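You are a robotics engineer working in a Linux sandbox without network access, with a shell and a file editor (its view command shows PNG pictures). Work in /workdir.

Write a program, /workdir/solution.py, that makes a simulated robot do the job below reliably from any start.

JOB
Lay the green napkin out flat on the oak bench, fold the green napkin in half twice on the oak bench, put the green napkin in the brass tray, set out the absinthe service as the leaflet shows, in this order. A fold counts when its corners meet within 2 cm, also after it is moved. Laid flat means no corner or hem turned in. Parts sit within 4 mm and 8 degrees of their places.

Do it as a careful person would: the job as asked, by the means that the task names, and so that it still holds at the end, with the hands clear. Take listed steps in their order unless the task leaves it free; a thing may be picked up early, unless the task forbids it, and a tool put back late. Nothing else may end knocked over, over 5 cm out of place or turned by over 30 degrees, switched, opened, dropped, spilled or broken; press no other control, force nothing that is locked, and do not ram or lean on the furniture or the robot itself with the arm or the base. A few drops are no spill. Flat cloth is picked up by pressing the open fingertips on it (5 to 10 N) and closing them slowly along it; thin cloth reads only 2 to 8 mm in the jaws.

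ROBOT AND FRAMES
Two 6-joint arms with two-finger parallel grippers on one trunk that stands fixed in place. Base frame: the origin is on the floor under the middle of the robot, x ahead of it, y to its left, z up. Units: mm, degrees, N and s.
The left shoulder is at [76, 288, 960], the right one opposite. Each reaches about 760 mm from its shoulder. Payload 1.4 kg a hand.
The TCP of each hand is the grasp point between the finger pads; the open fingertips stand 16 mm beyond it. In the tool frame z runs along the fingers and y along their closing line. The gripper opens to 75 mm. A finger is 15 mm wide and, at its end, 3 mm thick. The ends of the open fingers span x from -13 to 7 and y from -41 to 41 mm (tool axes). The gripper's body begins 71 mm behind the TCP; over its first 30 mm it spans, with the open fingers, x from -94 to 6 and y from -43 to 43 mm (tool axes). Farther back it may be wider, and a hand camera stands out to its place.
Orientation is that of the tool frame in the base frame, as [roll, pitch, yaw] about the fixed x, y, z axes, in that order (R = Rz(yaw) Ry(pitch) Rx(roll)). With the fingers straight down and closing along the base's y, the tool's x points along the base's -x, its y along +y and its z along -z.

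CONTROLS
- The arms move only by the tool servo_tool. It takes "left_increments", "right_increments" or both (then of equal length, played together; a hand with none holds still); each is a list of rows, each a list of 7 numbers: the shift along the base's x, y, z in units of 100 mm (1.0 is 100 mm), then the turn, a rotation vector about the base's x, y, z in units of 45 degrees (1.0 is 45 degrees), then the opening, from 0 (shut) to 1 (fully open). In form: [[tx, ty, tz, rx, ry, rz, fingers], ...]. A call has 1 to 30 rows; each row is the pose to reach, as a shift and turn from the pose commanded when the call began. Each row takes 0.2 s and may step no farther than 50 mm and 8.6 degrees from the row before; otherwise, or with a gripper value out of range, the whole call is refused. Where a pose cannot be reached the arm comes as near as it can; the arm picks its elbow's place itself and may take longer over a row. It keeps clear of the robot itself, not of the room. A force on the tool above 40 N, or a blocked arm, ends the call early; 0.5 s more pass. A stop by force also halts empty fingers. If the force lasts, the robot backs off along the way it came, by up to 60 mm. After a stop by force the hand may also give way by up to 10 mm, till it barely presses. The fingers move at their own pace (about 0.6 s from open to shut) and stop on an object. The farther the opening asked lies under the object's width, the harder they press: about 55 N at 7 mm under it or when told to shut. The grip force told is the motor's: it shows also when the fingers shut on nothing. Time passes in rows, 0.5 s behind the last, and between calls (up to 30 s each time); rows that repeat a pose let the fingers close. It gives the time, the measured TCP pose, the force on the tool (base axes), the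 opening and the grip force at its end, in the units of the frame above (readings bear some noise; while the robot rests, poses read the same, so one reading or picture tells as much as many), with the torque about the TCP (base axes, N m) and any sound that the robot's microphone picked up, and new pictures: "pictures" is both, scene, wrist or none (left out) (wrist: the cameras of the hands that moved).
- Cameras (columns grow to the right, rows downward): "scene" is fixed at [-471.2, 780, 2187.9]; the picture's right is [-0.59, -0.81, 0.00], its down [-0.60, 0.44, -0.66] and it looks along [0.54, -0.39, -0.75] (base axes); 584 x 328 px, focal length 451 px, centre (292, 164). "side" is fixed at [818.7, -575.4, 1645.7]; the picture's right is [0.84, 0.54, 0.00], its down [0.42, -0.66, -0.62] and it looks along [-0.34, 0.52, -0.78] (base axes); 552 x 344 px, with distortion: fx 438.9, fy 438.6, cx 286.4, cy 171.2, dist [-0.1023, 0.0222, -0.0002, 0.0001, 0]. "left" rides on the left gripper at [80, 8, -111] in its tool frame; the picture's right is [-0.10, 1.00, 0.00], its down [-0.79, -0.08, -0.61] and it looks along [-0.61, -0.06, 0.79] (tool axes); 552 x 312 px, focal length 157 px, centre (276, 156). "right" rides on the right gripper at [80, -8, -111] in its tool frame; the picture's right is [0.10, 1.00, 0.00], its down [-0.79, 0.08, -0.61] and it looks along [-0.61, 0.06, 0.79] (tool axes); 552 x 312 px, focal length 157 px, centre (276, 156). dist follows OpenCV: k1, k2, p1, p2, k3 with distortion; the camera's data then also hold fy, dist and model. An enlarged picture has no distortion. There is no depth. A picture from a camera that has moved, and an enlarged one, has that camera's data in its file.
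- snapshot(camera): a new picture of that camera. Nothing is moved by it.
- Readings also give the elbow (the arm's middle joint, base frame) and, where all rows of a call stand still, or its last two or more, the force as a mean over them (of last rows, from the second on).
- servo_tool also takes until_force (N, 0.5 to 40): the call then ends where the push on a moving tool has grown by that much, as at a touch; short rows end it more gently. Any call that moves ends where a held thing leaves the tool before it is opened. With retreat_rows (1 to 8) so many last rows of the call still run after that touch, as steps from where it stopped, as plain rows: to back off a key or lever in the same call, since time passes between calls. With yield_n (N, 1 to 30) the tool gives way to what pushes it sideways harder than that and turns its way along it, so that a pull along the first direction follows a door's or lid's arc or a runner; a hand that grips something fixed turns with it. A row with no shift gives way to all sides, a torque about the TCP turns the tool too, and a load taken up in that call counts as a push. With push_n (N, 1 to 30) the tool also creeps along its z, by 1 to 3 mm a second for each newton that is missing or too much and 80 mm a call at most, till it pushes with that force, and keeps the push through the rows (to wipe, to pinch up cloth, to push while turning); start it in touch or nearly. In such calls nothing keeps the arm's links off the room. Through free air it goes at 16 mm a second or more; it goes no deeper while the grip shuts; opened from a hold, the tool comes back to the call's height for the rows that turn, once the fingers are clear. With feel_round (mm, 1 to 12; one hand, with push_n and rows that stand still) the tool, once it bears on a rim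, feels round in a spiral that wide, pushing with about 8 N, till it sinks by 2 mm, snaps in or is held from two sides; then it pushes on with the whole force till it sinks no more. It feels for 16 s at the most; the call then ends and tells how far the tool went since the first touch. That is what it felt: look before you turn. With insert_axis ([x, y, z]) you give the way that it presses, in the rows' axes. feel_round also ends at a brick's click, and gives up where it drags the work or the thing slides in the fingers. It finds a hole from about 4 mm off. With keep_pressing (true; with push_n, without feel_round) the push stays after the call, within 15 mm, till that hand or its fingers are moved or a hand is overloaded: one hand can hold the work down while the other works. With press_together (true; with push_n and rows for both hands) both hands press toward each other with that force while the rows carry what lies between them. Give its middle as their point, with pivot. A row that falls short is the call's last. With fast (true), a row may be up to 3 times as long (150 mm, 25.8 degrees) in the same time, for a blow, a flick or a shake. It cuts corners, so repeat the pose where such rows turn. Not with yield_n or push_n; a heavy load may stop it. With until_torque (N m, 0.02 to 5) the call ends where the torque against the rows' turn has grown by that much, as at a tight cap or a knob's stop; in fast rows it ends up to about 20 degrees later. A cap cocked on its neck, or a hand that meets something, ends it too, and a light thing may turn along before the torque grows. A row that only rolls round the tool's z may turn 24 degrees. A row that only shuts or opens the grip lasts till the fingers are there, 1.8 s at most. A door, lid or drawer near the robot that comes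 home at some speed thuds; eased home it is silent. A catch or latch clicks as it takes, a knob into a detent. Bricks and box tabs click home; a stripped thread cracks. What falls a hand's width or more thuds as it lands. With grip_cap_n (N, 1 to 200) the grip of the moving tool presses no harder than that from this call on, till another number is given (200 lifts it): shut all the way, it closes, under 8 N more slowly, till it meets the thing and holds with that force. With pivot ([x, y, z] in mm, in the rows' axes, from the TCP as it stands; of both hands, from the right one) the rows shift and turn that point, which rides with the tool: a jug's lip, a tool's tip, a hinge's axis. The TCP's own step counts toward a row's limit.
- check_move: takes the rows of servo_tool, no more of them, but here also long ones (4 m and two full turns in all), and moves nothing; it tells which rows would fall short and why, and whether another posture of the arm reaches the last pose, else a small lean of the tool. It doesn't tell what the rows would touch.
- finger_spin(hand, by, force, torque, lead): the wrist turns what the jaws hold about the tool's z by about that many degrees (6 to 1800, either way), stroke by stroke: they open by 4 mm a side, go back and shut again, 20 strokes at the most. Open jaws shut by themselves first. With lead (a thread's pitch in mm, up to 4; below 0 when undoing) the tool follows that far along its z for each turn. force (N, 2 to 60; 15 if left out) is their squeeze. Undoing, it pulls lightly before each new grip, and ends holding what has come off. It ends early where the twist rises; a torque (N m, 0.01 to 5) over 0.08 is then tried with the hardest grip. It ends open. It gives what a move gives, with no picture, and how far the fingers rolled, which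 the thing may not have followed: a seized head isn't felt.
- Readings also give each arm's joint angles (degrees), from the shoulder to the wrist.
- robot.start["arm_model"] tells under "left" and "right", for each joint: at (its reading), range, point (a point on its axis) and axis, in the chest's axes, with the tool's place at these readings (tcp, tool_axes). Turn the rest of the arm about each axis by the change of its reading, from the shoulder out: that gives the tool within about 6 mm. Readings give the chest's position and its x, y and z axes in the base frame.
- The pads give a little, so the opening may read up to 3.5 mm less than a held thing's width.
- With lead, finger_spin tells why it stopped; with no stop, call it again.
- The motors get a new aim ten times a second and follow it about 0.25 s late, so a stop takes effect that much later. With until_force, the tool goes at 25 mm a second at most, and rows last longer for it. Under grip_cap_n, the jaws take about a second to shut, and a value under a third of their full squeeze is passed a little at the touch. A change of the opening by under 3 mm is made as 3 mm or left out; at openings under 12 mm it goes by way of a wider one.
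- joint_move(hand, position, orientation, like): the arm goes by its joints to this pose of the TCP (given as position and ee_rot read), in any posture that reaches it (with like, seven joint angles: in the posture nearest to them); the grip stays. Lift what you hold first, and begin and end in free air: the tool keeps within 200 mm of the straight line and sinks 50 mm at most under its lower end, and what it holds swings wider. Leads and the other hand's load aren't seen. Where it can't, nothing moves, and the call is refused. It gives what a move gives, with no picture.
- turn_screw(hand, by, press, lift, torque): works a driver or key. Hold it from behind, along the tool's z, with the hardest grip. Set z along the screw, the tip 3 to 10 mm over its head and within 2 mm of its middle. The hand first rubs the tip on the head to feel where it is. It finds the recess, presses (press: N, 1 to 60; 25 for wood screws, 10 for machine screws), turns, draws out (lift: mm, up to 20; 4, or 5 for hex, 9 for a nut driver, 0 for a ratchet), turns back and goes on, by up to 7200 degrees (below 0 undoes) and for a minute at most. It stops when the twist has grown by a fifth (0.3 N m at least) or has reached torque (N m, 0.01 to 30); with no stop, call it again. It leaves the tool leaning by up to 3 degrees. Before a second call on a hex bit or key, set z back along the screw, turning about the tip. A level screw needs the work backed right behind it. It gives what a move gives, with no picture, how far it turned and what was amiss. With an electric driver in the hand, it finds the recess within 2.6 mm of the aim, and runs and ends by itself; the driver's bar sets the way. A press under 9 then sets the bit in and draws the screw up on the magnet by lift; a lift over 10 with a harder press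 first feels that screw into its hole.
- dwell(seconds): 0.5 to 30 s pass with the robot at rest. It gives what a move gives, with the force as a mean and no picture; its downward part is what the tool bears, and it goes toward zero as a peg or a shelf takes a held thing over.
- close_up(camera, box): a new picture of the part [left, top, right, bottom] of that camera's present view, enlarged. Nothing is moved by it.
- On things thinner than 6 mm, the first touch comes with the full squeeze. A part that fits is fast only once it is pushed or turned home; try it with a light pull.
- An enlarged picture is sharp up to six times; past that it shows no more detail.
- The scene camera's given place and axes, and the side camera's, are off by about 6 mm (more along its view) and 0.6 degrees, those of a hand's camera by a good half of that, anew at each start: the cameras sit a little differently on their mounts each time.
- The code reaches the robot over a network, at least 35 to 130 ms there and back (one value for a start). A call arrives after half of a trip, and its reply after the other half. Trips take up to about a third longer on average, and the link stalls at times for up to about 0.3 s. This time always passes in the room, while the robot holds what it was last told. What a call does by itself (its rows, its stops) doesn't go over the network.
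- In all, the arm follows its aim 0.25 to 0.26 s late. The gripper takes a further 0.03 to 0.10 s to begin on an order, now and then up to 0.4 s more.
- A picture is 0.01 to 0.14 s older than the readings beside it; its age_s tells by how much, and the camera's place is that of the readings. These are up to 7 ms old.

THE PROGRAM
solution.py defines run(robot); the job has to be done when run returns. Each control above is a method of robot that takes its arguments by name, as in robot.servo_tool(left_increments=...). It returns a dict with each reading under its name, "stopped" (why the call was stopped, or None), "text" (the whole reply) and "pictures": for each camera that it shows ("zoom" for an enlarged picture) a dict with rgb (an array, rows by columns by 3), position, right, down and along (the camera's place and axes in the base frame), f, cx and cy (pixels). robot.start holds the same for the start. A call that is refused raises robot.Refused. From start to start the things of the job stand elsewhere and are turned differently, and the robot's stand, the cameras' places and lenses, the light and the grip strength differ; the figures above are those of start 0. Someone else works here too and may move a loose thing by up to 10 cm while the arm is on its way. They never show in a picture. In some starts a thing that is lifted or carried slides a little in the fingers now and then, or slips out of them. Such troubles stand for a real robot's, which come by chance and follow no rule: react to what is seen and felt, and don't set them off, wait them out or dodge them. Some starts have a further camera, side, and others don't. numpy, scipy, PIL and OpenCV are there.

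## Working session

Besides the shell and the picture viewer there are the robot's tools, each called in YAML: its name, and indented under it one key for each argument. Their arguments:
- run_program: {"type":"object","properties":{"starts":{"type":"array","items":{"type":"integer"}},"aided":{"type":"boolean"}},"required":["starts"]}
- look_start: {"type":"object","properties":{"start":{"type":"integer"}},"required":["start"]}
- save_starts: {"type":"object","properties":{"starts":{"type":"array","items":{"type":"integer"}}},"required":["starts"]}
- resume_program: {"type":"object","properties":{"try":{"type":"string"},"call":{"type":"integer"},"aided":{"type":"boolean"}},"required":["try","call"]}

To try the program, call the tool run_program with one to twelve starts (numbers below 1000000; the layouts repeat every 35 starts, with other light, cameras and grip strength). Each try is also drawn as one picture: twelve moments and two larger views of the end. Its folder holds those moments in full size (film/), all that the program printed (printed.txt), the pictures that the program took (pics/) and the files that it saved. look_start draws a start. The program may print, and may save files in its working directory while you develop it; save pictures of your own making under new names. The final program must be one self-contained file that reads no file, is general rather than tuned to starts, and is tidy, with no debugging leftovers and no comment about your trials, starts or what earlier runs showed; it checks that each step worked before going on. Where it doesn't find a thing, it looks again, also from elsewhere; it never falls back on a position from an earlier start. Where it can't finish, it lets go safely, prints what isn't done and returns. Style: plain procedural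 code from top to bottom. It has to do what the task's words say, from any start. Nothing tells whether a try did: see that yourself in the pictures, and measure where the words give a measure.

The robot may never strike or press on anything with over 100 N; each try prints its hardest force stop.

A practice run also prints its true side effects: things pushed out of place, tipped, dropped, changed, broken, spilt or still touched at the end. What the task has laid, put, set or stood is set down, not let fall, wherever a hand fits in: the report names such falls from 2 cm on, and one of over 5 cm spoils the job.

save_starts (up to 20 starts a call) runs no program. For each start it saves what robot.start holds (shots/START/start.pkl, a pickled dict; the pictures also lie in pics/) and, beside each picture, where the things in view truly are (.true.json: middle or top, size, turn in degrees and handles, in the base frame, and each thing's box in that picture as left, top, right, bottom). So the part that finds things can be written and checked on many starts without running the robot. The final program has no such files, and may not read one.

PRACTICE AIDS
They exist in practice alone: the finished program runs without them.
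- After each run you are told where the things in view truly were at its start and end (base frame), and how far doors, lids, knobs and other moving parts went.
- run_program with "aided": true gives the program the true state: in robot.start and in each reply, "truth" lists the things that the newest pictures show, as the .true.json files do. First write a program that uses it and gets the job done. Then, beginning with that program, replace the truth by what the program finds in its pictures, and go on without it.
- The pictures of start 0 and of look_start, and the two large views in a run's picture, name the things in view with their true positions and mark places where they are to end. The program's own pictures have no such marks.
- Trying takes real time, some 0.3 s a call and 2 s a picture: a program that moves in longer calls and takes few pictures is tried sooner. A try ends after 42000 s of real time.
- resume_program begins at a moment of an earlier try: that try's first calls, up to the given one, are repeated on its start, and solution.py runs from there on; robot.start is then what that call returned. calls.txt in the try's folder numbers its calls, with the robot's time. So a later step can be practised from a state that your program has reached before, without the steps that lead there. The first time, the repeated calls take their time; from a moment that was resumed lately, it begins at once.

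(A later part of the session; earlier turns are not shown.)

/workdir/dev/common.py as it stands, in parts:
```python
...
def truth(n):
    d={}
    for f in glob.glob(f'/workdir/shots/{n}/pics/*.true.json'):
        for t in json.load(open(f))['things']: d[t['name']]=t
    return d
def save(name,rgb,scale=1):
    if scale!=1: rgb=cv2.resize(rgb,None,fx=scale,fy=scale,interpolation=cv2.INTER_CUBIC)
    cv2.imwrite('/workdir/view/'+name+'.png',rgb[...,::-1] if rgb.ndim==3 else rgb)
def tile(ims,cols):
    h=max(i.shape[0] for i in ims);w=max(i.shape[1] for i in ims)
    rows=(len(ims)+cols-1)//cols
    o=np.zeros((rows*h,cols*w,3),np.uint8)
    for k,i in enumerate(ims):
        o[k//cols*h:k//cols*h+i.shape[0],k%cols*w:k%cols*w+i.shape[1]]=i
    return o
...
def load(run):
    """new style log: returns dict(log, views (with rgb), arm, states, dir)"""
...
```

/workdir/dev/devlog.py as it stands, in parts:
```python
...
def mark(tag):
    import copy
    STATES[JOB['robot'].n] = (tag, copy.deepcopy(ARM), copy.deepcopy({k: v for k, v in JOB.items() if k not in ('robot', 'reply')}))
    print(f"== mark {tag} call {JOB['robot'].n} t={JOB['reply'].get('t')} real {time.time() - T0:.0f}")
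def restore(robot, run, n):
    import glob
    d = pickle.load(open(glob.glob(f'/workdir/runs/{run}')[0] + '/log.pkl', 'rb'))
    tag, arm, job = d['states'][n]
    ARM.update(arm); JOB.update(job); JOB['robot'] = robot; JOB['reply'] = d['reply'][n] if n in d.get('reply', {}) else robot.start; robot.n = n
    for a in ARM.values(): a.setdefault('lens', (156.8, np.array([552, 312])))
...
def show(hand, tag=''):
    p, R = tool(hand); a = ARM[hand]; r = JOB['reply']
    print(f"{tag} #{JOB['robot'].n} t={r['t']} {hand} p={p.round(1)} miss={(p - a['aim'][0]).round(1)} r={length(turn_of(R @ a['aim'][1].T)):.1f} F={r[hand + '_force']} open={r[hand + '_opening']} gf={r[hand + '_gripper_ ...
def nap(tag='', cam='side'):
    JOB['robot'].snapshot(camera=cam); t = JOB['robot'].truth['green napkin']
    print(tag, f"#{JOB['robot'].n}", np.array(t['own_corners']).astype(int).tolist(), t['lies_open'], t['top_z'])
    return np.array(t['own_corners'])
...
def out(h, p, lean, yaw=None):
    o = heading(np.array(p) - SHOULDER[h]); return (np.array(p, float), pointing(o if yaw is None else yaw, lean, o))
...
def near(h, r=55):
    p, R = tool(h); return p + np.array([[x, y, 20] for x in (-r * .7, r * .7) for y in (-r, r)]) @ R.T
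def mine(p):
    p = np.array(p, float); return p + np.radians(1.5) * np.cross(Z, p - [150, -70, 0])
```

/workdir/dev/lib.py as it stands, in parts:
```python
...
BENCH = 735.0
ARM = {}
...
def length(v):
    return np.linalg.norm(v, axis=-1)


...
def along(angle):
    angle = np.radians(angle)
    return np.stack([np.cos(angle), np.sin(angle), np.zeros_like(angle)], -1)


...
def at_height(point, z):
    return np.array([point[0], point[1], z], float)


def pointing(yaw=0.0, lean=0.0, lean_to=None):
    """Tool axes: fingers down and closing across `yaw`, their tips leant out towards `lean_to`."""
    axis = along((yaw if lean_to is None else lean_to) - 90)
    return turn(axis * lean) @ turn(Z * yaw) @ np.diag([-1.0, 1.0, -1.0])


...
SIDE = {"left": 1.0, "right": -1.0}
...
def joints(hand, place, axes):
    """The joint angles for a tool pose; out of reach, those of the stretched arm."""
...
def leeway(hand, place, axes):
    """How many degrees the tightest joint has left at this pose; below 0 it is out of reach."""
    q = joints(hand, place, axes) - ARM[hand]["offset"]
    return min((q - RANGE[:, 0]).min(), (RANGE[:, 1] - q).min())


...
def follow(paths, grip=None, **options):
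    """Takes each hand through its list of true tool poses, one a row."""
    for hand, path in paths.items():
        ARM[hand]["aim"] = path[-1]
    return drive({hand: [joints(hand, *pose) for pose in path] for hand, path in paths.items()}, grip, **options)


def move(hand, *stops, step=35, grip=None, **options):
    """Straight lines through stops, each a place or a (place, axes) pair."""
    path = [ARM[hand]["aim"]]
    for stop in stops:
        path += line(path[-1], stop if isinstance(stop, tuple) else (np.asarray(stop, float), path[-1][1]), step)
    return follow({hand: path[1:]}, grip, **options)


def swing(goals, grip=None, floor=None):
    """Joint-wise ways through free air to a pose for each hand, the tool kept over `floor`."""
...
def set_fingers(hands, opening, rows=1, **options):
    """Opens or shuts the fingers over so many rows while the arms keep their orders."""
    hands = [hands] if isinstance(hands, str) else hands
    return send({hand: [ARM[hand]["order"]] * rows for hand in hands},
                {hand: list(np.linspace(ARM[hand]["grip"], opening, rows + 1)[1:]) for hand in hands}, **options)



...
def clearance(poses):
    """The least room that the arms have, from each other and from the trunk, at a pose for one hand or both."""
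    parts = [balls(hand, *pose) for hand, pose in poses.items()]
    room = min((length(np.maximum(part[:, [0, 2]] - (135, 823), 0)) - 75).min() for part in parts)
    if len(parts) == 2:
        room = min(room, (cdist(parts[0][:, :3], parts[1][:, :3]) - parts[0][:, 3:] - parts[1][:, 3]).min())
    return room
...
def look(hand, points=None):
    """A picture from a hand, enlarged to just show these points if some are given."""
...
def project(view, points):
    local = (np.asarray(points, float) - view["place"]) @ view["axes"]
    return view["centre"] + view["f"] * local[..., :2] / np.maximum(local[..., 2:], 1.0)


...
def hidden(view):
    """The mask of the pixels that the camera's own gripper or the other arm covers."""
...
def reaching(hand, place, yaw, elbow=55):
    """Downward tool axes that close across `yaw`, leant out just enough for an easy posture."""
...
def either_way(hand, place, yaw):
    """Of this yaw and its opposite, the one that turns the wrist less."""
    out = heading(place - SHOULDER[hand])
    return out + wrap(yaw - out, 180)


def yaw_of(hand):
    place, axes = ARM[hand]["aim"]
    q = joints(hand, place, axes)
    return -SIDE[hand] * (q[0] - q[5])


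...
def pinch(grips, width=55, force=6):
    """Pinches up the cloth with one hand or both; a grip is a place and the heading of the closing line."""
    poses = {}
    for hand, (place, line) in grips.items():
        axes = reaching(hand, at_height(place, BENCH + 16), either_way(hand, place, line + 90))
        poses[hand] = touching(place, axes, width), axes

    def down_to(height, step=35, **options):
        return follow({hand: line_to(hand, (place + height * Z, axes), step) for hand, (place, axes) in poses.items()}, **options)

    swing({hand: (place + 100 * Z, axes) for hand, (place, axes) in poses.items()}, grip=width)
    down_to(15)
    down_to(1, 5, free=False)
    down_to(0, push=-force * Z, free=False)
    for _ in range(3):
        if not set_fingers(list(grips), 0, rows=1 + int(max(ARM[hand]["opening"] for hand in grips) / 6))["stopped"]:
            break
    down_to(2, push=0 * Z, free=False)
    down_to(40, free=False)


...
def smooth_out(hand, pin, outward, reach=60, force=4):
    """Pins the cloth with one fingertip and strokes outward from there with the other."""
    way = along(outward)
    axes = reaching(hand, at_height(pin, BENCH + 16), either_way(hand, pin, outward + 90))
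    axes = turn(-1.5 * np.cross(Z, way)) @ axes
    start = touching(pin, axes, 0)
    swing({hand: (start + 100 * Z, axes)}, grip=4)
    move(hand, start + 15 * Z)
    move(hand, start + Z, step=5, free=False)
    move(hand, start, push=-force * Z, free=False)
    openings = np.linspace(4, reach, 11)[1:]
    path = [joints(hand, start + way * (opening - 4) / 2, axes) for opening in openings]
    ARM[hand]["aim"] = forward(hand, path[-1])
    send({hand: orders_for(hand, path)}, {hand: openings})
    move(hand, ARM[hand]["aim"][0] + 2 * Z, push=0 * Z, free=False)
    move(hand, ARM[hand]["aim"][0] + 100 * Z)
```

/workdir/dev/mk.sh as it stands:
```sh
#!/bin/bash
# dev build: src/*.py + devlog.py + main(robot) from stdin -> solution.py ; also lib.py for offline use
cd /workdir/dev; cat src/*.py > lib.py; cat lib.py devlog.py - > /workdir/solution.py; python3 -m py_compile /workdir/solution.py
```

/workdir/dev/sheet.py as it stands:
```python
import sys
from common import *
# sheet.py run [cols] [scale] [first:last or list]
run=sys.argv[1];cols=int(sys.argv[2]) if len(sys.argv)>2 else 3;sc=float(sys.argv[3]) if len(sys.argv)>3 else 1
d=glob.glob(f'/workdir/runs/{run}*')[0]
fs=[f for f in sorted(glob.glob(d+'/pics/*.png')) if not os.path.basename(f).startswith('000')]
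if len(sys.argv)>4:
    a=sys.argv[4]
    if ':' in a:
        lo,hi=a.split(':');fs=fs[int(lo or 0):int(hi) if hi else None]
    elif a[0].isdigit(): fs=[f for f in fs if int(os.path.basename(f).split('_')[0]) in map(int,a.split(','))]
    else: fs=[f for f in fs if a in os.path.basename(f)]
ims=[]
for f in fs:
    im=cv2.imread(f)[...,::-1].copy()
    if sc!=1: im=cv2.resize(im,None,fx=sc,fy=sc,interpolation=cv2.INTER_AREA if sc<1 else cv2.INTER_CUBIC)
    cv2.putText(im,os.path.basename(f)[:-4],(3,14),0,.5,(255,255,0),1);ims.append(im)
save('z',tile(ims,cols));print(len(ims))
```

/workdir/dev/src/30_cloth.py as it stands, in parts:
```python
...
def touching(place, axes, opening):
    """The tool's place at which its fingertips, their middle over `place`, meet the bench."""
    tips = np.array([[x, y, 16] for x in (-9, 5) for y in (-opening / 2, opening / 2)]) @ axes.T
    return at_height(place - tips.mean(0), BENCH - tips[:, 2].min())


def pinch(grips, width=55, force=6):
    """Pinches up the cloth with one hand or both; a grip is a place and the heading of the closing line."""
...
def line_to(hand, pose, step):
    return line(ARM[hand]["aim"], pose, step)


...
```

resume_program:
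  try: "031_start0"
  call: 173
  aided: true

```text
start 0: the program ran to its end; ended at 451 s after 61 calls; force stops 0; side effects: none; picture: runs/035_start0/film.png
truly, at the start (base frame, mm): green napkin middle [499.0, 104.0, 758.0], its own corners [[436.0, 115.0, 736.0], [488.0, -4.0, 736.0], [492.0, 109.0, 806.0], [510.0, 226.0, 736.0]], 18% lying open; oak bench top [587.0, 220.0, 735.0], turned -90.0 degrees; linen tray top [439.0, 413.0, 739.0], turned -93.0 degrees; walnut serving plank middle [515.0, -259.0, 766.0], turned -91.0 degrees; reservoir glass middle [247.0, -173.0, 789.0], turned 176.0 degrees; small carafe middle [411.0, -188.0, 800.0], turned -63.0 degrees; absinthe miniature middle [394.0, -285.0, 784.0], turned -148.0 degrees; dripper bowl middle [282.0, -248.0, 756.0], turned -173.0 degrees; absinthe sugar cube middle [304.0, -149.0, 752.0], turned -151.0 degrees; carafe stopper middle [294.0, -391.0, 759.0], turned 71.0 degrees; stirrer middle [369.0, -371.0, 803.0], turned -91.0 degrees; absinthe board middle [401.0, -258.0, 753.0], turned -91.0 degrees; brass tray middle [439.0, 413.0, 746.0], turned -93.0 degrees
truly, at the end (base frame, mm): green napkin middle [444.0, 82.0, 736.0], its own corners [[628.0, 258.0, 743.0], [603.0, -89.0, 754.0], [260.0, -106.0, 736.0], [261.0, 264.0, 746.0]], 97% lying open; oak bench top [587.0, 220.0, 735.0], turned -90.0 degrees; linen tray top [439.0, 413.0, 739.0], turned -93.0 degrees; walnut serving plank middle [515.0, -259.0, 766.0], turned -91.0 degrees; reservoir glass middle [247.0, -173.0, 789.0], turned 176.0 degrees; small carafe middle [411.0, -188.0, 800.0], turned -63.0 degrees; absinthe miniature middle [394.0, -285.0, 784.0], turned -148.0 degrees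; dripper bowl middle [282.0, -248.0, 756.0], turned -173.0 degrees; absinthe sugar cube middle [304.0, -149.0, 752.0], turned -151.0 degrees; carafe stopper middle [294.0, -391.0, 759.0], turned 71.0 degrees; stirrer middle [369.0, -371.0, 803.0], turned -91.0 degrees; absinthe board middle [401.0, -258.0, 753.0], turned -91.0 degrees; brass tray middle [439.0, 413.0, 746.0], turned -93.0 degrees
c1 wiped #183 [[606, 255, 743], [593, -88, 754], [235, -105, 736], [246, 257, 755]] 0.97 755.0
c3 wiped #193 [[606, 255, 743], [593, -88, 754], [235, -105, 736], [239, 266, 746]] 0.97 754.0
== mark flat call 193 t=355.9 real 79
 #200 t=372.6 left p=[560.7 237.6 792.3] miss=[-0.2  0.7 -2.7] r=0.2 F=[-0.2, -0.5, -1.9] open=0.0 gf=42.1
up #204 [[622, 269, 742], [599, -83, 754], [243, -90, 736], [252, 276, 746]] 0.97 754.0
c0 45 reverse #214 [[614, 269, 743], [599, -83, 754], [243, -90, 736], [252, 276, 746]] 0.97 754.0
 #221 t=422.2 right p=[542.6 -27.  795.1] miss=[ 0.1 -0.5  0.4] r=0.1 F=[0.0, -0.3, -2.1] open=0.0 gf=42.4
up #225 [[628, 258, 743], [616, -94, 754], [257, -104, 736], [261, 264, 746]] 0.99 754.0
c1 70 plain #234 [[628, 258, 743], [603, -89, 754], [260, -106, 736], [261, 264, 746]] 0.97 754.0
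== mark end call 234 t=451.0 real 224
```

```bash
cd /workdir/dev; python3 sheet.py 035 4 0.6 zoom
```

```text
8
```

View /workdir/view/z.png

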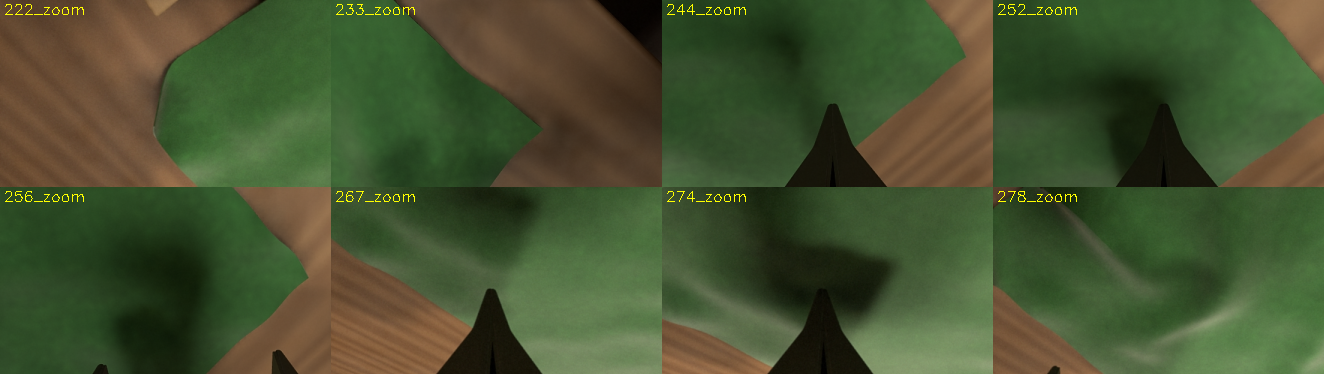

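```bash
cd /workdir/dev; python3 - <<'E'
from common import *
r=lambda f:cv2.imread('/workdir/runs/'+f)[...,::-1]
ims=[r('035_start0/pics/222_zoom.png'),r('034_start0/pics/219_zoom.png'),r('034_start0/pics/220_zoom.png'),r('034_start0/pics/226_zoom.png')]
save('z',tile([np.clip(i*1.5,0,255).astype(np.uint8) for i in ims],2))
L=pickle.load(open('/workdir/runs/035_start0/log.pkl','rb'))
for k,(n,kw,r,c) in enumerate(L['log']):
    if 21<=k<=28 or 42<=k<=49:
        h='left' if k<40 else 'right'
        print(k+173,r.get(h+'_position'),r.get(h+'_ee_rot'),r.get(h+'_force'),r.get(h+'_ft_torque'),r.get(h+'_opening'),r.get(h+'_gripper_force'))
E
```

```text
194 [564.0, 225.3, 856.9] [172.5, 11.6, 138.8] [-2.8, 0.5, 0.3] [-0.03, 0.02, 0.04] 54.8 0.1
195 [562.0, 224.7, 771.2] [172.6, 11.2, 138.8] [0.1, 0.3, 0.7] [-0.01, 0.01, -0.04] 54.8 0.2
196 [562.0, 223.8, 756.4] [173.1, 11.1, 139.0] [-0.6, 0.5, 1.8] [0.0, -0.01, 0.02] 54.8 0.1
197 [561.3, 224.2, 755.1] [173.1, 11.0, 139.0] [-0.3, -0.8, 9.0] [-0.12, 0.18, -0.01] 54.8 0.1
198 [557.7, 221.7, 751.5] [173.7, 10.6, 139.2] [-1.1, 0.2, 9.2] [0.0, 0.01, -0.03] 0.0 43.2
199 [561.2, 225.9, 756.0] [172.9, 10.9, 138.8] [-0.6, -0.9, -1.3] [-0.03, 0.03, 0.04] 0.0 42.0
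200 [562.8, 226.7, 793.6] [172.6, 11.3, 139.1] [-0.2, -0.5, -1.9] [-0.01, -0.04, -0.05] 0.0 42.1
201 None None None None None None
215 [540.8, -40.7, 848.5] [-176.2, 24.4, -136.9] [-3.4, -2.9, 0.3] [0.02, 0.03, -0.01] 54.6 0.0
216 [541.0, -36.7, 763.9] [-176.6, 24.9, -137.1] [0.4, 0.2, 0.7] [-0.07, 0.02, -0.03] 54.6 0.2
217 [542.2, -37.3, 755.1] [-176.2, 24.8, -137.0] [-0.1, 0.2, 2.7] [0.06, 0.06, -0.01] 54.6 0.1
218 [540.7, -37.3, 753.4] [-176.5, 24.6, -137.0] [-0.3, -0.6, 8.7] [0.14, 0.18, -0.03] 54.3 0.1
219 [536.8, -31.3, 750.2] [-178.2, 24.9, -136.7] [-1.7, 0.3, 9.3] [-0.01, 0.01, -0.01] 0.0 42.7
220 [542.0, -39.8, 753.8] [-176.2, 25.0, -137.1] [3.1, 2.4, -0.5] [0.02, 0.03, 0.04] 0.0 42.6
221 [544.3, -40.0, 792.2] [-176.1, 25.1, -137.0] [0.0, -0.3, -2.1] [0.04, -0.02, -0.02] 0.0 42.4
222 None None None None None None
```

View /workdir/view/z.png

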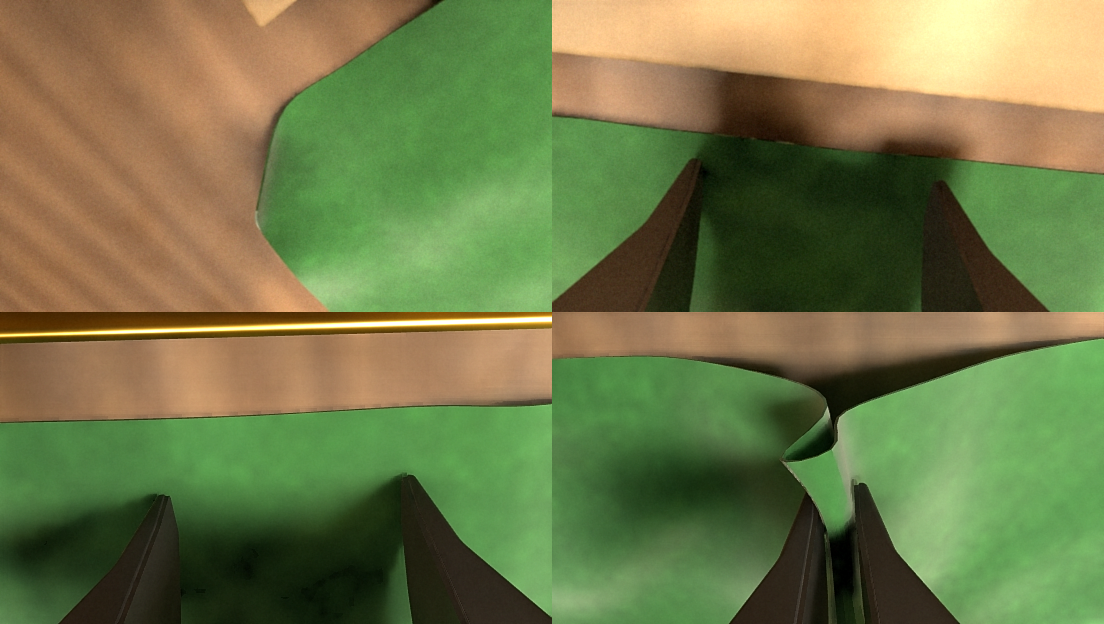

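```bash
cd /workdir/dev; python3 - <<'E'
s=open('src/30_cloth.py').read()
s=s.replace('''def yaw_of(hand):''','''def level(hand, place, line, elbow=52):
    """Tool axes with both fingertips level on a line of this heading, leant just enough for an easy posture."""
    best = None
    for yaw in (line + 90, line - 90):
        for lean in range(-60, 61, 2):
            axes = pointing(yaw, lean)
            cost = abs(lean) + 0.1 * abs(joints(hand, place, axes)[5]) + 5 * max(0, elbow - joints(hand, place, axes)[2])
            cost += 20 * max(0, 6 - leeway(hand, place, axes)) + 5 * max(0, -clearance({hand: (place, axes)}))
            if best is None or cost < best[0]:
                best = cost, axes
    return best[1]


def yaw_of(hand):''')
s=s.replace("axes = reaching(hand, at_height(place, BENCH + 16), either_way(hand, place, line + 90))","axes = level(hand, at_height(place, BENCH + 16), line)")
s=s.replace("axes = reaching(hand, at_height(pin, BENCH + 16), either_way(hand, pin, outward + 90))","axes = level(hand, at_height(pin + way * reach / 2, BENCH + 16), outward)")
open('src/30_cloth.py','w').write(s)
E
cat src/*.py > lib.py; cat t4.py; python3 - <<'E'
from t4 import *
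L=load('035_start0');ARM.update(L['arm'])
for h,p,l in [('right',(590,-85),-45),('right',(560,-55),-45),('left',(570,235),45),('left',(260,240),135),('right',(260,-80),45),('right',(560,-85),0),('right',(560,-85),90)]:
    p=np.array([*p,751.]);R=level(h,p,l);print(h,p,l,np.degrees(np.arccos(-R[2,2])).round(),joints(h,p,R).round(),round(clearance({h:(p,R)})))
E
```

```text
import sys,time
from common import *
import lib
from lib import *
np.set_printoptions(precision=2,suppress=True,linewidth=170)
def reset(L,sel):
    ARM.clear();ARM.update({h:dict(a) for h,a in L['arm'].items()})
    for a in ARM.values(): a['offset']=np.zeros(6);a['mount_error']=np.zeros(6)
    vs=[dict(L['views'][i],play=np.zeros(6)) for i in sel]
    for v in vs: update_view(v)
    return vs
def dbg(n,m,P):
    if not VERB: return
    s=f'{n} n={len(m)} med={np.median(m):.2f} '+' '.join(str(np.r_[a["offset"],a["mount_error"][:3]]) for a in ARM.values())
    print(s)
    if P is not None and n==2: dbg.h=np.histogram(P[:,2][P[:,2]!=735],np.arange(726.5,752,1))[0]
lib.DEBUG=dbg
if __name__=='__main__':
  VERB=len(sys.argv)==2
  for n in sys.argv[1:]:
    L=load('011_start'+n);t=time.time()
    vs=reset(L,range(24));r=fit_calibration(vs)
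    print(n,round(r,2),round(time.time()-t),*[np.r_[a["offset"],a["mount_error"]] for a in ARM.values()],sep='\n')
    if VERB: print(dbg.h)
right [590. -85. 751.] -45 28.0 [ 20.  67.  54.  33.  79. -22.] 219
right [560. -55. 751.] -45 24.0 [ 25.  66.  55.  36.  82. -18.] 217
left [570. 235. 751.] 45 14.0 [  7.  66.  55.  48.  82. -37.] 232
left [260. 240. 751.] 135 0.0 [  7.  19. 145.  16.  90.  52.] 5
right [260. -80. 751.] 45 0.0 [ 39.  28. 128.  23.  90.  84.] 5
right [560. -85. 751.] 0 20.0 [ 13.  71.  52.  53.  71. 104.] 218
right [560. -85. 751.] 90 20.0 [24. 68. 52. 42. 98. 23.] 215
```

```bash
cd /workdir/dev; sed -n '/^def unpinch/,$p' ../solution.py > /tmp/m.py; ./mk.sh < /tmp/m.py
```

```text
(no output)
```

resume_program:
  try: "031_start0"
  call: 173
  aided: true

```text
start 0: the program ran to its end; ended at 483 s after 61 calls; force stops 0; side effects: none; picture: runs/036_start0/film.png
truly, at the start (base frame, mm): green napkin middle [499.0, 104.0, 758.0], its own corners [[436.0, 115.0, 736.0], [488.0, -4.0, 736.0], [492.0, 109.0, 806.0], [510.0, 226.0, 736.0]], 18% lying open; oak bench top [587.0, 220.0, 735.0], turned -90.0 degrees; linen tray top [439.0, 413.0, 739.0], turned -93.0 degrees; walnut serving plank middle [515.0, -259.0, 766.0], turned -91.0 degrees; reservoir glass middle [247.0, -173.0, 789.0], turned 176.0 degrees; small carafe middle [411.0, -188.0, 800.0], turned -63.0 degrees; absinthe miniature middle [394.0, -285.0, 784.0], turned -148.0 degrees; dripper bowl middle [282.0, -248.0, 756.0], turned -173.0 degrees; absinthe sugar cube middle [304.0, -149.0, 752.0], turned -151.0 degrees; carafe stopper middle [294.0, -391.0, 759.0], turned 71.0 degrees; stirrer middle [369.0, -371.0, 803.0], turned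 -91.0 degrees; absinthe board middle [401.0, -258.0, 753.0], turned -91.0 degrees; brass tray middle [439.0, 413.0, 746.0], turned -93.0 degrees
truly, at the end (base frame, mm): green napkin middle [452.0, 86.0, 737.0], its own corners [[638.0, 259.0, 739.0], [579.0, -59.0, 736.0], [272.0, -100.0, 736.0], [273.0, 272.0, 745.0]], 92% lying open; oak bench top [587.0, 220.0, 735.0], turned -90.0 degrees; linen tray top [439.0, 413.0, 739.0], turned -93.0 degrees; walnut serving plank middle [515.0, -259.0, 766.0], turned -91.0 degrees; reservoir glass middle [247.0, -173.0, 789.0], turned 176.0 degrees; small carafe middle [411.0, -188.0, 800.0], turned -63.0 degrees; absinthe miniature middle [394.0, -285.0, 784.0], turned -148.0 degrees; dripper bowl middle [282.0, -248.0, 756.0], turned -173.0 degrees; absinthe sugar cube middle [304.0, -149.0, 752.0], turned -151.0 degrees; carafe stopper middle [294.0, -391.0, 759.0], turned 71.0 degrees; stirrer middle [369.0, -371.0, 803.0], turned -91.0 degrees; absinthe board middle [401.0, -258.0, 753.0], turned -91.0 degrees; brass tray middle [439.0, 413.0, 746.0], turned -93.0 degrees
c1 wiped #183 [[606, 255, 743], [591, -98, 755], [237, -104, 736], [246, 257, 755]] 0.96 755.0
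c3 wiped #193 [[606, 255, 743], [591, -98, 755], [237, -104, 736], [237, 267, 744]] 0.97 755.0
== mark flat call 193 t=356.2 real 68
 #200 t=372.7 left p=[562.  239.2 789.8] miss=[ 0.   0.3 -1.9] r=0.3 F=[0.1, -0.4, -1.3] open=1.8 gf=55.0
up #204 [[553, 222, 817], [607, -80, 756], [246, -81, 736], [266, 288, 744]] 0.89 824.0
c0 45 reverse #214 [[608, 268, 740], [607, -80, 756], [246, -81, 736], [266, 288, 745]] 0.93 756.0
 #221 t=429.1 right p=[550.6 -26.4 788.1] miss=[-0.6 -1.3 -3.4] r=0.5 F=[0.0, -0.1, -2.3] open=1.8 gf=55.1
up #225 [[638, 259, 739], [553, -31, 766], [272, -101, 736], [273, 272, 745]] 0.85 824.0
c1 70 plain #234 [[638, 259, 739], [579, -59, 736], [272, -100, 736], [273, 272, 745]] 0.92 761.0
== mark end call 234 t=482.5 real 360
```

```bash
cd /workdir/dev; python3 sheet.py 036 4 0.6 zoom
```

```text
8
```

View /workdir/view/z.png

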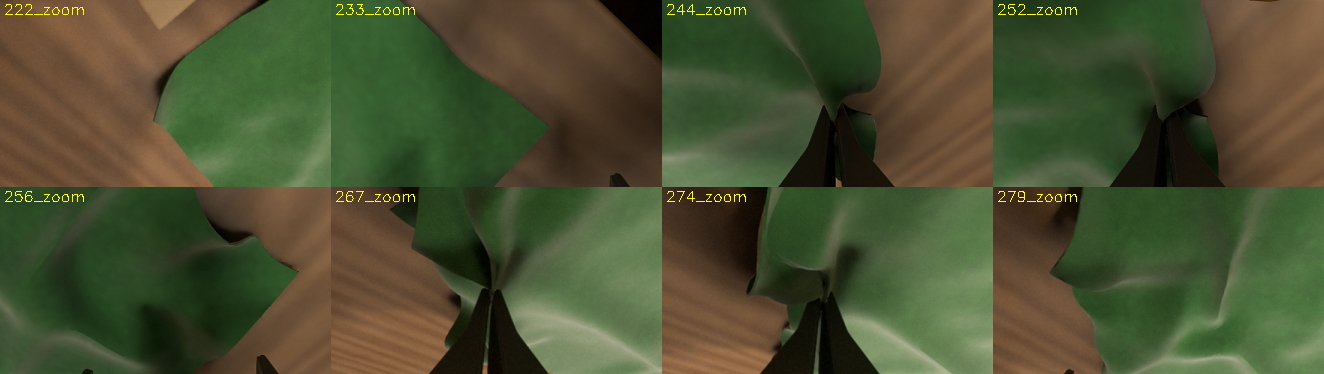

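```bash
cd /workdir/dev
python3 - <<'E'
from common import *
for n in range(35):
    t=truth(n).get('green napkin')
    if t is None: print(n,'none');continue
    c=np.array(t['own_corners']);print(n,np.array(t['centre']).astype(int).tolist(),c.astype(int).tolist(),t['lies_open'],t['top_z'])
E
```

```text
0 [499, 104, 758] [[436, 115, 736], [488, -4, 736], [492, 109, 806], [510, 226, 736]] 0.18 806.0
1 [500, 104, 758] [[436, 114, 736], [488, -4, 736], [503, 129, 802], [514, 226, 738]] 0.18 806.0
2 [499, 104, 758] [[436, 115, 736], [488, -4, 736], [492, 109, 806], [510, 226, 736]] 0.18 806.0
3 [499, 104, 758] [[436, 115, 736], [488, -4, 736], [492, 109, 806], [510, 226, 736]] 0.18 806.0
4 [499, 54, 758] [[436, 65, 736], [488, -54, 736], [492, 59, 806], [510, 176, 736]] 0.18 806.0
5 [499, 104, 758] [[436, 115, 736], [488, -4, 736], [492, 109, 806], [510, 226, 736]] 0.18 806.0
6 [499, 104, 758] [[436, 115, 736], [488, -4, 736], [492, 109, 806], [510, 226, 736]] 0.18 806.0
7 [499, 104, 758] [[436, 115, 736], [488, -4, 736], [492, 109, 806], [510, 226, 736]] 0.18 806.0
8 [499, 104, 758] [[436, 115, 736], [488, -4, 736], [492, 109, 806], [510, 226, 736]] 0.18 806.0
9 [499, 154, 758] [[436, 165, 736], [488, 46, 736], [492, 159, 806], [510, 276, 736]] 0.18 806.0
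10 [499, 104, 758] [[436, 115, 736], [488, -4, 736], [492, 109, 806], [510, 226, 736]] 0.18 806.0
11 [501, 104, 758] [[436, 114, 736], [488, -4, 736], [502, 130, 801], [520, 221, 736]] 0.19 803.0
12 [499, 104, 758] [[436, 115, 736], [488, -4, 736], [492, 109, 806], [510, 226, 736]] 0.18 806.0
13 [449, 4, 758] [[386, 15, 736], [438, -104, 736], [442, 9, 806], [460, 126, 736]] 0.18 806.0
14 [499, 104, 758] [[436, 115, 736], [488, -4, 736], [492, 109, 806], [510, 226, 736]] 0.18 806.0
15 [449, 4, 758] [[386, 15, 736], [438, -104, 736], [442, 9, 806], [460, 126, 736]] 0.18 806.0
16 [499, 104, 758] [[436, 115, 736], [488, -4, 736], [492, 109, 806], [510, 226, 736]] 0.18 806.0
17 [499, 104, 758] [[436, 115, 736], [488, -4, 736], [492, 109, 806], [510, 226, 736]] 0.18 806.0
18 [501, 104, 758] [[436, 114, 736], [488, -4, 736], [503, 130, 800], [511, 225, 736]] 0.18 804.0
19 [451, 104, 758] [[386, 114, 736], [438, -4, 736], [442, 110, 806], [447, 231, 740]] 0.18 806.0
20 [449, 104, 758] [[386, 115, 736], [438, -4, 736], [442, 109, 806], [460, 226, 736]] 0.18 806.0
21 [499, 104, 758] [[436, 115, 736], [488, -4, 736], [492, 109, 806], [510, 226, 736]] 0.18 806.0
22 [499, 104, 758] [[436, 115, 736], [488, -4, 736], [492, 109, 806], [510, 226, 736]] 0.18 806.0
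23 [502, 103, 759] [[435, 114, 736], [488, -4, 736], [495, 109, 804], [500, 216, 736]] 0.18 804.0
24 [499, 104, 758] [[436, 115, 736], [488, -4, 736], [492, 109, 806], [510, 226, 736]] 0.18 806.0
25 [549, 54, 758] [[486, 65, 736], [538, -54, 736], [542, 59, 806], [560, 176, 736]] 0.18 806.0
26 [499, 104, 758] [[436, 115, 736], [488, -4, 736], [492, 109, 806], [510, 226, 736]] 0.18 806.0
27 [499, 104, 758] [[436, 115, 736], [488, -4, 736], [492, 109, 806], [510, 226, 736]] 0.18 806.0
28 [449, 104, 758] [[386, 115, 736], [438, -4, 736], [442, 109, 806], [460, 226, 736]] 0.18 806.0
29 [549, 54, 758] [[486, 65, 736], [538, -54, 736], [542, 59, 806], [560, 176, 736]] 0.18 806.0
30 [451, 54, 758] [[386, 65, 736], [438, -54, 736], [450, 75, 801], [472, 169, 738]] 0.18 801.0
31 [502, 104, 758] [[436, 114, 736], [488, -4, 736], [492, 108, 800], [500, 227, 740]] 0.18 801.0
32 [499, 104, 758] [[436, 115, 736], [488, -4, 736], [492, 109, 806], [510, 226, 736]] 0.18 806.0
33 [499, 104, 758] [[436, 115, 736], [488, -4, 736], [492, 109, 806], [510, 226, 736]] 0.18 806.0
34 [499, 104, 758] [[436, 115, 736], [488, -4, 736], [492, 109, 806], [510, 226, 736]] 0.18 806.0
```

```bash
cd /workdir/dev; python3 - <<'E'
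from t4 import *
L=load('025_start0');ARM.update(L['arm']);ims=[]
c=np.array([[436,115,736],[488,-4,736],[492,109,806],[510,226,736.]]);c=c+np.radians(1.5)*np.cross(Z,c-[150,-70,0])
for v in L['views'][-4:]:
    im=np.clip(v['rgb']*1.3,0,255).astype(np.uint8)
    for k,p in enumerate(project(v,c)):
        p=tuple(int(x) for x in p);cv2.circle(im,p,5,(255,0,0),1);cv2.putText(im,str(k),(p[0]+6,p[1]),0,.5,(255,255,0),1)
    cv2.putText(im,str(v['place'].round()),(3,14),0,.45,(255,255,0),1);ims.append(im)
save('z',tile(ims,2))
E
```

```text
(no output)
```

View /workdir/view/z.png

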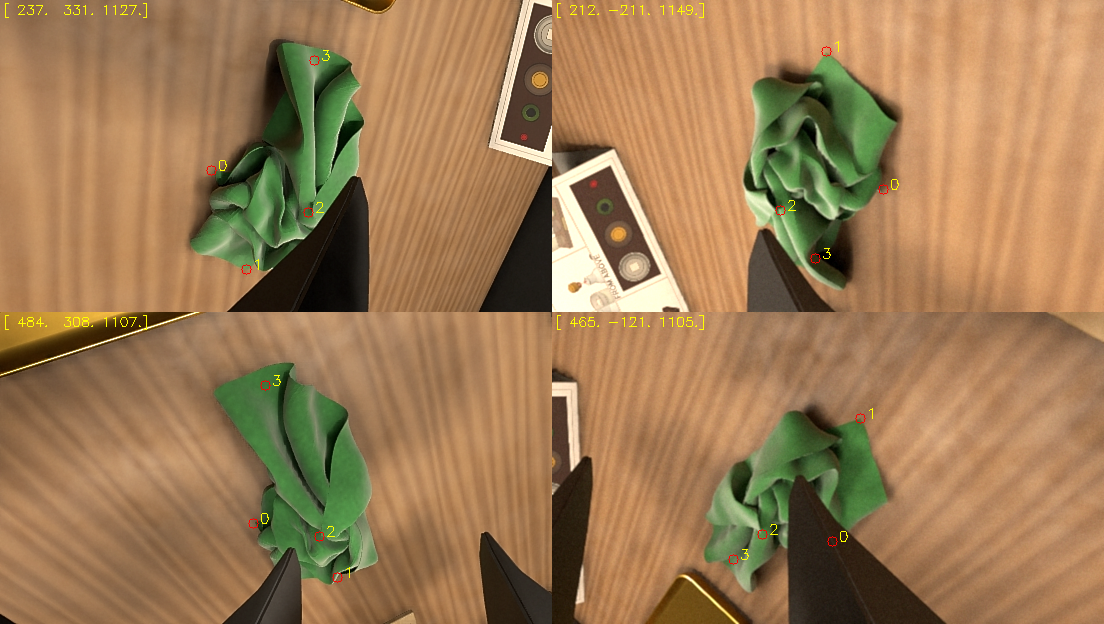

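```bash
cd /workdir/dev
cat >> src/30_cloth.py <<'E'


def press(spots, force=4, opening=0):
    """Sets the fingertips down on the cloth; a spot is a place and the heading of the closing line."""
    poses = {}
    for hand, (place, line) in spots.items():
        axes = level(hand, at_height(place, BENCH + 16), line)
        poses[hand] = touching(place, axes, opening), axes
    swing({hand: (place + 100 * Z, axes) for hand, (place, axes) in poses.items()}, grip=opening)
    for height, step, options in ((15, 35, {}), (1, 5, dict(free=False)), (0, 5, dict(free=False, push=-force * Z))):
        follow({hand: line_to(hand, (place + height * Z, axes), step) for hand, (place, axes) in poses.items()}, **options)


def shift(ways, step=35, **options):
    return follow({hand: line_to(hand, (ARM[hand]["aim"][0] + way, ARM[hand]["aim"][1]), step) for hand, way in ways.items()}, **options)


def lift(hands, height=90):
    shift({hand: 2 * Z for hand in hands}, push=0 * Z, free=False)
    shift({hand: height * Z for hand in hands})
E
cat >> devlog.py <<'E'
def park(*hs): swing({h: out(h, (300, 300 * SIDE[h], 980), 5) for h in hs})
def unpinch(hand, place, force=4, width=60):
    axes = ARM[hand]['aim'][1]
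    p = touching(place, axes, 0)
    move(hand, p + 15 * Z, free=False)
    move(hand, p + 2 * Z, step=5, free=False)
    if force: move(hand, p, push=-force * Z, free=False)
    set_fingers(hand, width, rows=10)
    lift([hand])
def corners(c):
    print('   sides', length(c - np.roll(c, 1, 0)).round(), 'diag', length(c[:2] - c[2:]).round(), 'h', c[:, 2] - 736)
E
./mk.sh <<'E'
def main(robot):
    restore(robot, '036_start0', 234)
    c = nap('before'); corners(c)
    press({'right': (mine(c[1]) - 14 * along(-45), 45), 'left': (mine((430, 200, 735)), 45)})
    shift({'right': 85 * along(-45)}, step=10, free=False); show('right'); show('left')
    lift(SIDE); look('right', near('right') - 90 * Z); park(*SIDE); c = nap('dragged'); corners(c)
    mark('ironed')
    p = mine(c[2]) + 42 * along(45)
    pinch({'right': (p, -45)}, width=55); show('right'); look('right', near('right'))
    move('right', ARM['right']['aim'][0] + (60, 60, 120)); robot.dwell(seconds=3); nap('up'); look('right', near('right'))
    move('right', ARM['right']['aim'][0] - (70, 70, 120))
    unpinch('right', p - (10, 10, 0)); look('right', near('right') - 90 * Z); park('right'); c = nap('c2 across'); corners(c)
    mark('end')
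E
```

```text
(no output)
```

resume_program:
  try: "036_start0"
  call: 234
  aided: true

```text
start 0: the program ran to its end; ended at 553 s after 33 calls; force stops 0; side effects: none; picture: runs/037_start0/film.png
truly, at the start (base frame, mm): green napkin middle [499.0, 104.0, 758.0], its own corners [[436.0, 115.0, 736.0], [488.0, -4.0, 736.0], [492.0, 109.0, 806.0], [510.0, 226.0, 736.0]], 18% lying open; oak bench top [587.0, 220.0, 735.0], turned -90.0 degrees; linen tray top [439.0, 413.0, 739.0], turned -93.0 degrees; walnut serving plank middle [515.0, -259.0, 766.0], turned -91.0 degrees; reservoir glass middle [247.0, -173.0, 789.0], turned 176.0 degrees; small carafe middle [411.0, -188.0, 800.0], turned -63.0 degrees; absinthe miniature middle [394.0, -285.0, 784.0], turned -148.0 degrees; dripper bowl middle [282.0, -248.0, 756.0], turned -173.0 degrees; absinthe sugar cube middle [304.0, -149.0, 752.0], turned -151.0 degrees; carafe stopper middle [294.0, -391.0, 759.0], turned 71.0 degrees; stirrer middle [369.0, -371.0, 803.0], turned -91.0 degrees; absinthe board middle [401.0, -258.0, 753.0], turned -91.0 degrees; brass tray middle [439.0, 413.0, 746.0], turned -93.0 degrees
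truly, at the end (base frame, mm): green napkin middle [471.0, 54.0, 738.0], its own corners [[631.0, 257.0, 739.0], [635.0, -80.0, 738.0], [298.0, -117.0, 755.0], [269.0, 195.0, 745.0]], 86% lying open; oak bench top [587.0, 220.0, 735.0], turned -90.0 degrees; linen tray top [439.0, 413.0, 739.0], turned -93.0 degrees; walnut serving plank middle [516.0, -260.0, 766.0], turned -91.0 degrees; reservoir glass middle [248.0, -174.0, 789.0], turned 176.0 degrees; small carafe middle [412.0, -189.0, 800.0], turned -63.0 degrees; absinthe miniature middle [395.0, -286.0, 784.0], turned -148.0 degrees; dripper bowl middle [282.0, -249.0, 756.0], turned -173.0 degrees; absinthe sugar cube middle [304.0, -150.0, 752.0], turned -151.0 degrees; carafe stopper middle [295.0, -392.0, 759.0], turned 71.0 degrees; stirrer middle [369.0, -372.0, 803.0], turned -91.0 degrees; absinthe board middle [401.0, -259.0, 753.0], turned -91.0 degrees; brass tray middle [439.0, 413.0, 746.0], turned -93.0 degrees
before #235 [[638, 259, 739], [579, -59, 736], [272, -100, 736], [273, 272, 745]] 0.92 761.0
   sides [365. 323. 310. 372.] diag [513. 451.] h [3. 0. 0. 9.]
 #240 t=496.6 right p=[610.7 -60.  750.9] miss=[-7.8 27.5  3.6] r=5.5 F=[-5.7, 0.9, 9.4] open=0.0 gf=37.2
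 #240 t=496.6 left p=[424.9 209.1 750.7] miss=[ 3.4  0.4 -0.3] r=0.8 F=[1.2, -0.6, 4.9] open=0.0 gf=40.1
dragged #245 [[631, 269, 739], [652, -66, 738], [314, -121, 736], [298, 237, 745]] 0.9 753.0
   sides [335. 336. 342. 358.] diag [503. 466.] h [3. 2. 0. 9.]
== mark ironed call 245 t=505.2 real 396
 #252 t=523.2 right p=[345.5 -88.3 789.3] miss=[ 1.9  0.1 -1.7] r=0.4 F=[-0.6, 0.0, -1.4] open=2.2 gf=55.1
up #256 [[633, 267, 739], [642, -74, 738], [384, -57, 918], [275, 183, 741]] 0.72 918.0
c2 across #267 [[631, 257, 739], [635, -80, 738], [298, -117, 755], [269, 195, 745]] 0.86 758.0
   sides [367. 337. 339. 314.] diag [501. 458.] h [ 3.  2. 19.  9.]
== mark end call 267 t=553.0 real 531
```

```bash
cd /workdir/dev; python3 sheet.py 037 4 0.6 zoom
```

```text
4
```

View /workdir/view/z.png

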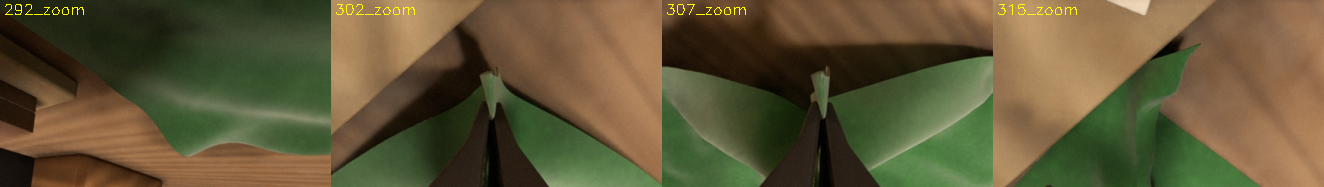

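```bash
cd /workdir/dev
ls ../runs/031_start0; for r in 027 028 029 031; do echo "--- $r"; sed -n '/^def main/,$p' ../runs/${r}_start0/solution.py 2>/dev/null | cut -c1-220; grep -h '\[\[' ../runs/${r}_start0/printed.txt | cut -c1-150; done
```

```text
calls.txt
film
film.png
log.pkl
pics
printed.txt
solution.py
--- 027
def main(robot):
    restore(robot,'026_start0',70)
    swing({'right':out('right',[330,-250,1000],10)})
    carry([{'left':([380,250,1210],None)},{'left':([380,60,1210],None)},{'left':([380,60,1190],None)},{'left':([380,260,1010],None)}])
    c=mine(nap()[1]); b=heading(np.array([380,260,0])-c)
    pinch({'right':(c+along(b)*15,b)}); nap()
    mark('two')
    carry([pair((420,110,1100),360,(-20,20))]); nap()
    stretch((420,110,1100),360)
    nap(); robot.snapshot(camera='scene'); mark('taut')
 #73 [[411, 131, 736], [388, 0, 736], [363, 286, 737], [400, 261, 954]] 0.21 1009.0
 #83 [[411, 131, 736], [387, 15, 771], [371, 289, 737], [400, 261, 954]] 0.22 1009.0
 #85 [[400, 92, 792], [428, -68, 1083], [508, 163, 867], [455, 276, 1051]] 0.24 1109.0
 #91 [[417, 102, 853], [427, -129, 1085], [485, 139, 915], [457, 330, 1050]] 0.29 1108.0
--- 028
def main(robot):
    restore(robot,'027_start0',92)
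    carry([pair((300,130,1100),440),pair((300,130,1000),440),pair((450,130,880),430)],step=25); nap()
    carry([{'left':([550,230,775],None),'right':([450,-85,880],None)}],step=20)
    set_fingers('left',55,rows=2)
    carry([{'left':([520,250,900],None)}])
    swing({'left':forward('left',LOOKOUTS[0]['left'])}); look('left')
    c=mine(nap()[0]); mark('apex')
    pinch({'left':(c+along(0)*15,0)}); nap()
    mark('two')
    carry([pair((300,90,1110),280,(-45,45))]); nap()
    stretch((300,90,1110),280)
    nap(); mark('taut')
 #94 [[263, 106, 736], [453, -86, 863], [382, 163, 736], [468, 337, 823]] 0.43 880.0
 #100 [[255, 110, 736], [453, -87, 863], [383, 140, 736], [542, 230, 742]] 0.53 880.0
 #110 [[269, 107, 773], [453, -87, 863], [382, 140, 736], [520, 234, 744]] 0.55 880.0
 #112 [[310, 219, 1095], [308, -44, 1091], [348, -95, 783], [265, 233, 778]] 0.14 1113.0
 #115 [[310, 243, 1094], [311, -61, 1096], [346, -102, 788], [283, 243, 776]] 0.11 1119.0
--- 029
def main(robot):
    restore(robot,'028_start0',115)
    carry([pair((235,85,1110),310),pair((235,85,1075),310),pair((590,85,775),310),pair((610,85,760),310)],step=22); nap()
    for h in SIDE: show(h); look(h,near(h))
    set_fingers(list(SIDE),55,rows=3); nap()
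    for h in SIDE: look(h,near(h))
    carry([pair((615,85,800),330),pair((560,85,920),330)])
    survey(np.array([[x,y,735.] for x in (240,650) for y in (-120,290)])); nap(); mark('flat')
 #118 [[619, 223, 748], [618, -71, 749], [337, -122, 736], [298, 228, 761]] 0.79 772.0
 #122 [[646, 239, 746], [612, -68, 751], [337, -122, 736], [298, 228, 761]] 0.83 767.0
 #132 [[646, 239, 746], [622, -75, 737], [337, -122, 736], [298, 228, 761]] 0.84 771.0
--- 031
def main(robot):
    restore(robot,'029_start0',132)
    swing({'right':out('right',[330,-250,1000],10)})
    h='left'; a=np.array([335,190,735.]); b=np.array([268,262,735.])
    axes=reaching(h,at_height(a,751),either_way(h,a,135))
    A,B=touching(a,axes,40),touching(b,axes,40)
    swing({h:(A+100*Z,axes)},grip=0); move(h,A+15*Z); move(h,A+3*Z,step=5,free=False)
    move(h,B+3*Z,step=10,free=False);move(h,B+60*Z); c=mine(nap())
    pinch({'left':(c[3]+12*along(0)+12*along(-90),0),'right':(c[2]+12*along(10)+12*along(100),10)},width=50); nap(); mark('two')
    carry([pair((400,85,900),330,(-90,90)),pair((600,85,1140),330)]); stretch((600,85,1140),320); nap()
    w=span()
    carry([pair((630,85,1110),w),pair((285,85,775),w),pair((262,85,758),w)],step=22); nap()
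    for h in SIDE: show(h); look(h,near(h))
    set_fingers(list(SIDE),60,rows=3); nap()
    for h in SIDE: look(h,near(h))
    carry([pair((262,85,800),w),pair((290,85,920),w)])
    survey(np.array([[x,y,735.] for x in (230,650) for y in (-120,290)])); nap(); mark('flat')
 #139 [[646, 239, 746], [622, -75, 737], [337, -122, 736], [279, 239, 748]] 0.85 771.0
 #152 [[623, 259, 744], [612, -64, 760], [349, -120, 769], [288, 222, 796]] 0.85 796.0
 #156 [[626, 242, 783], [624, -104, 810], [613, -110, 1121], [600, 248, 1137]] 0.09 1137.0
 #159 [[607, 255, 743], [581, -88, 752], [260, -105, 738], [266, 252, 762]] 0.94 762.0
 #163 [[606, 255, 743], [581, -88, 752], [237, -104, 736], [246, 256, 755]] 0.97 755.0
 #173 [[606, 255, 743], [581, -88, 752], [237, -104, 736], [246, 257, 755]] 0.97 755.0
```

```bash
cd /workdir/dev; ./mk.sh <<'E'
def cycle(h, k, b, hold, tag):
    c = nap(); p = mine(c[k]) + 15 * along(b)
    pinch({h: (p, b)}, width=50); show(h); look(h, near(h))
    if hold: robot_.dwell(seconds=hold)
    shift({h: -33 * Z}, free=False)
    set_fingers(h, 60, rows=3); shift({h: 60 * Z}); look(h, near(h) - 55 * Z); corners(nap(tag))
def main(robot):
    global robot_; robot_ = robot
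    restore(robot, '031_start0', 173)
    cycle('right', 2, 45, 0, 'c2 short')
    cycle('left', 0, 225, 30, 'c0 30s')
    mark('end')
E
```

```text
(no output)
```

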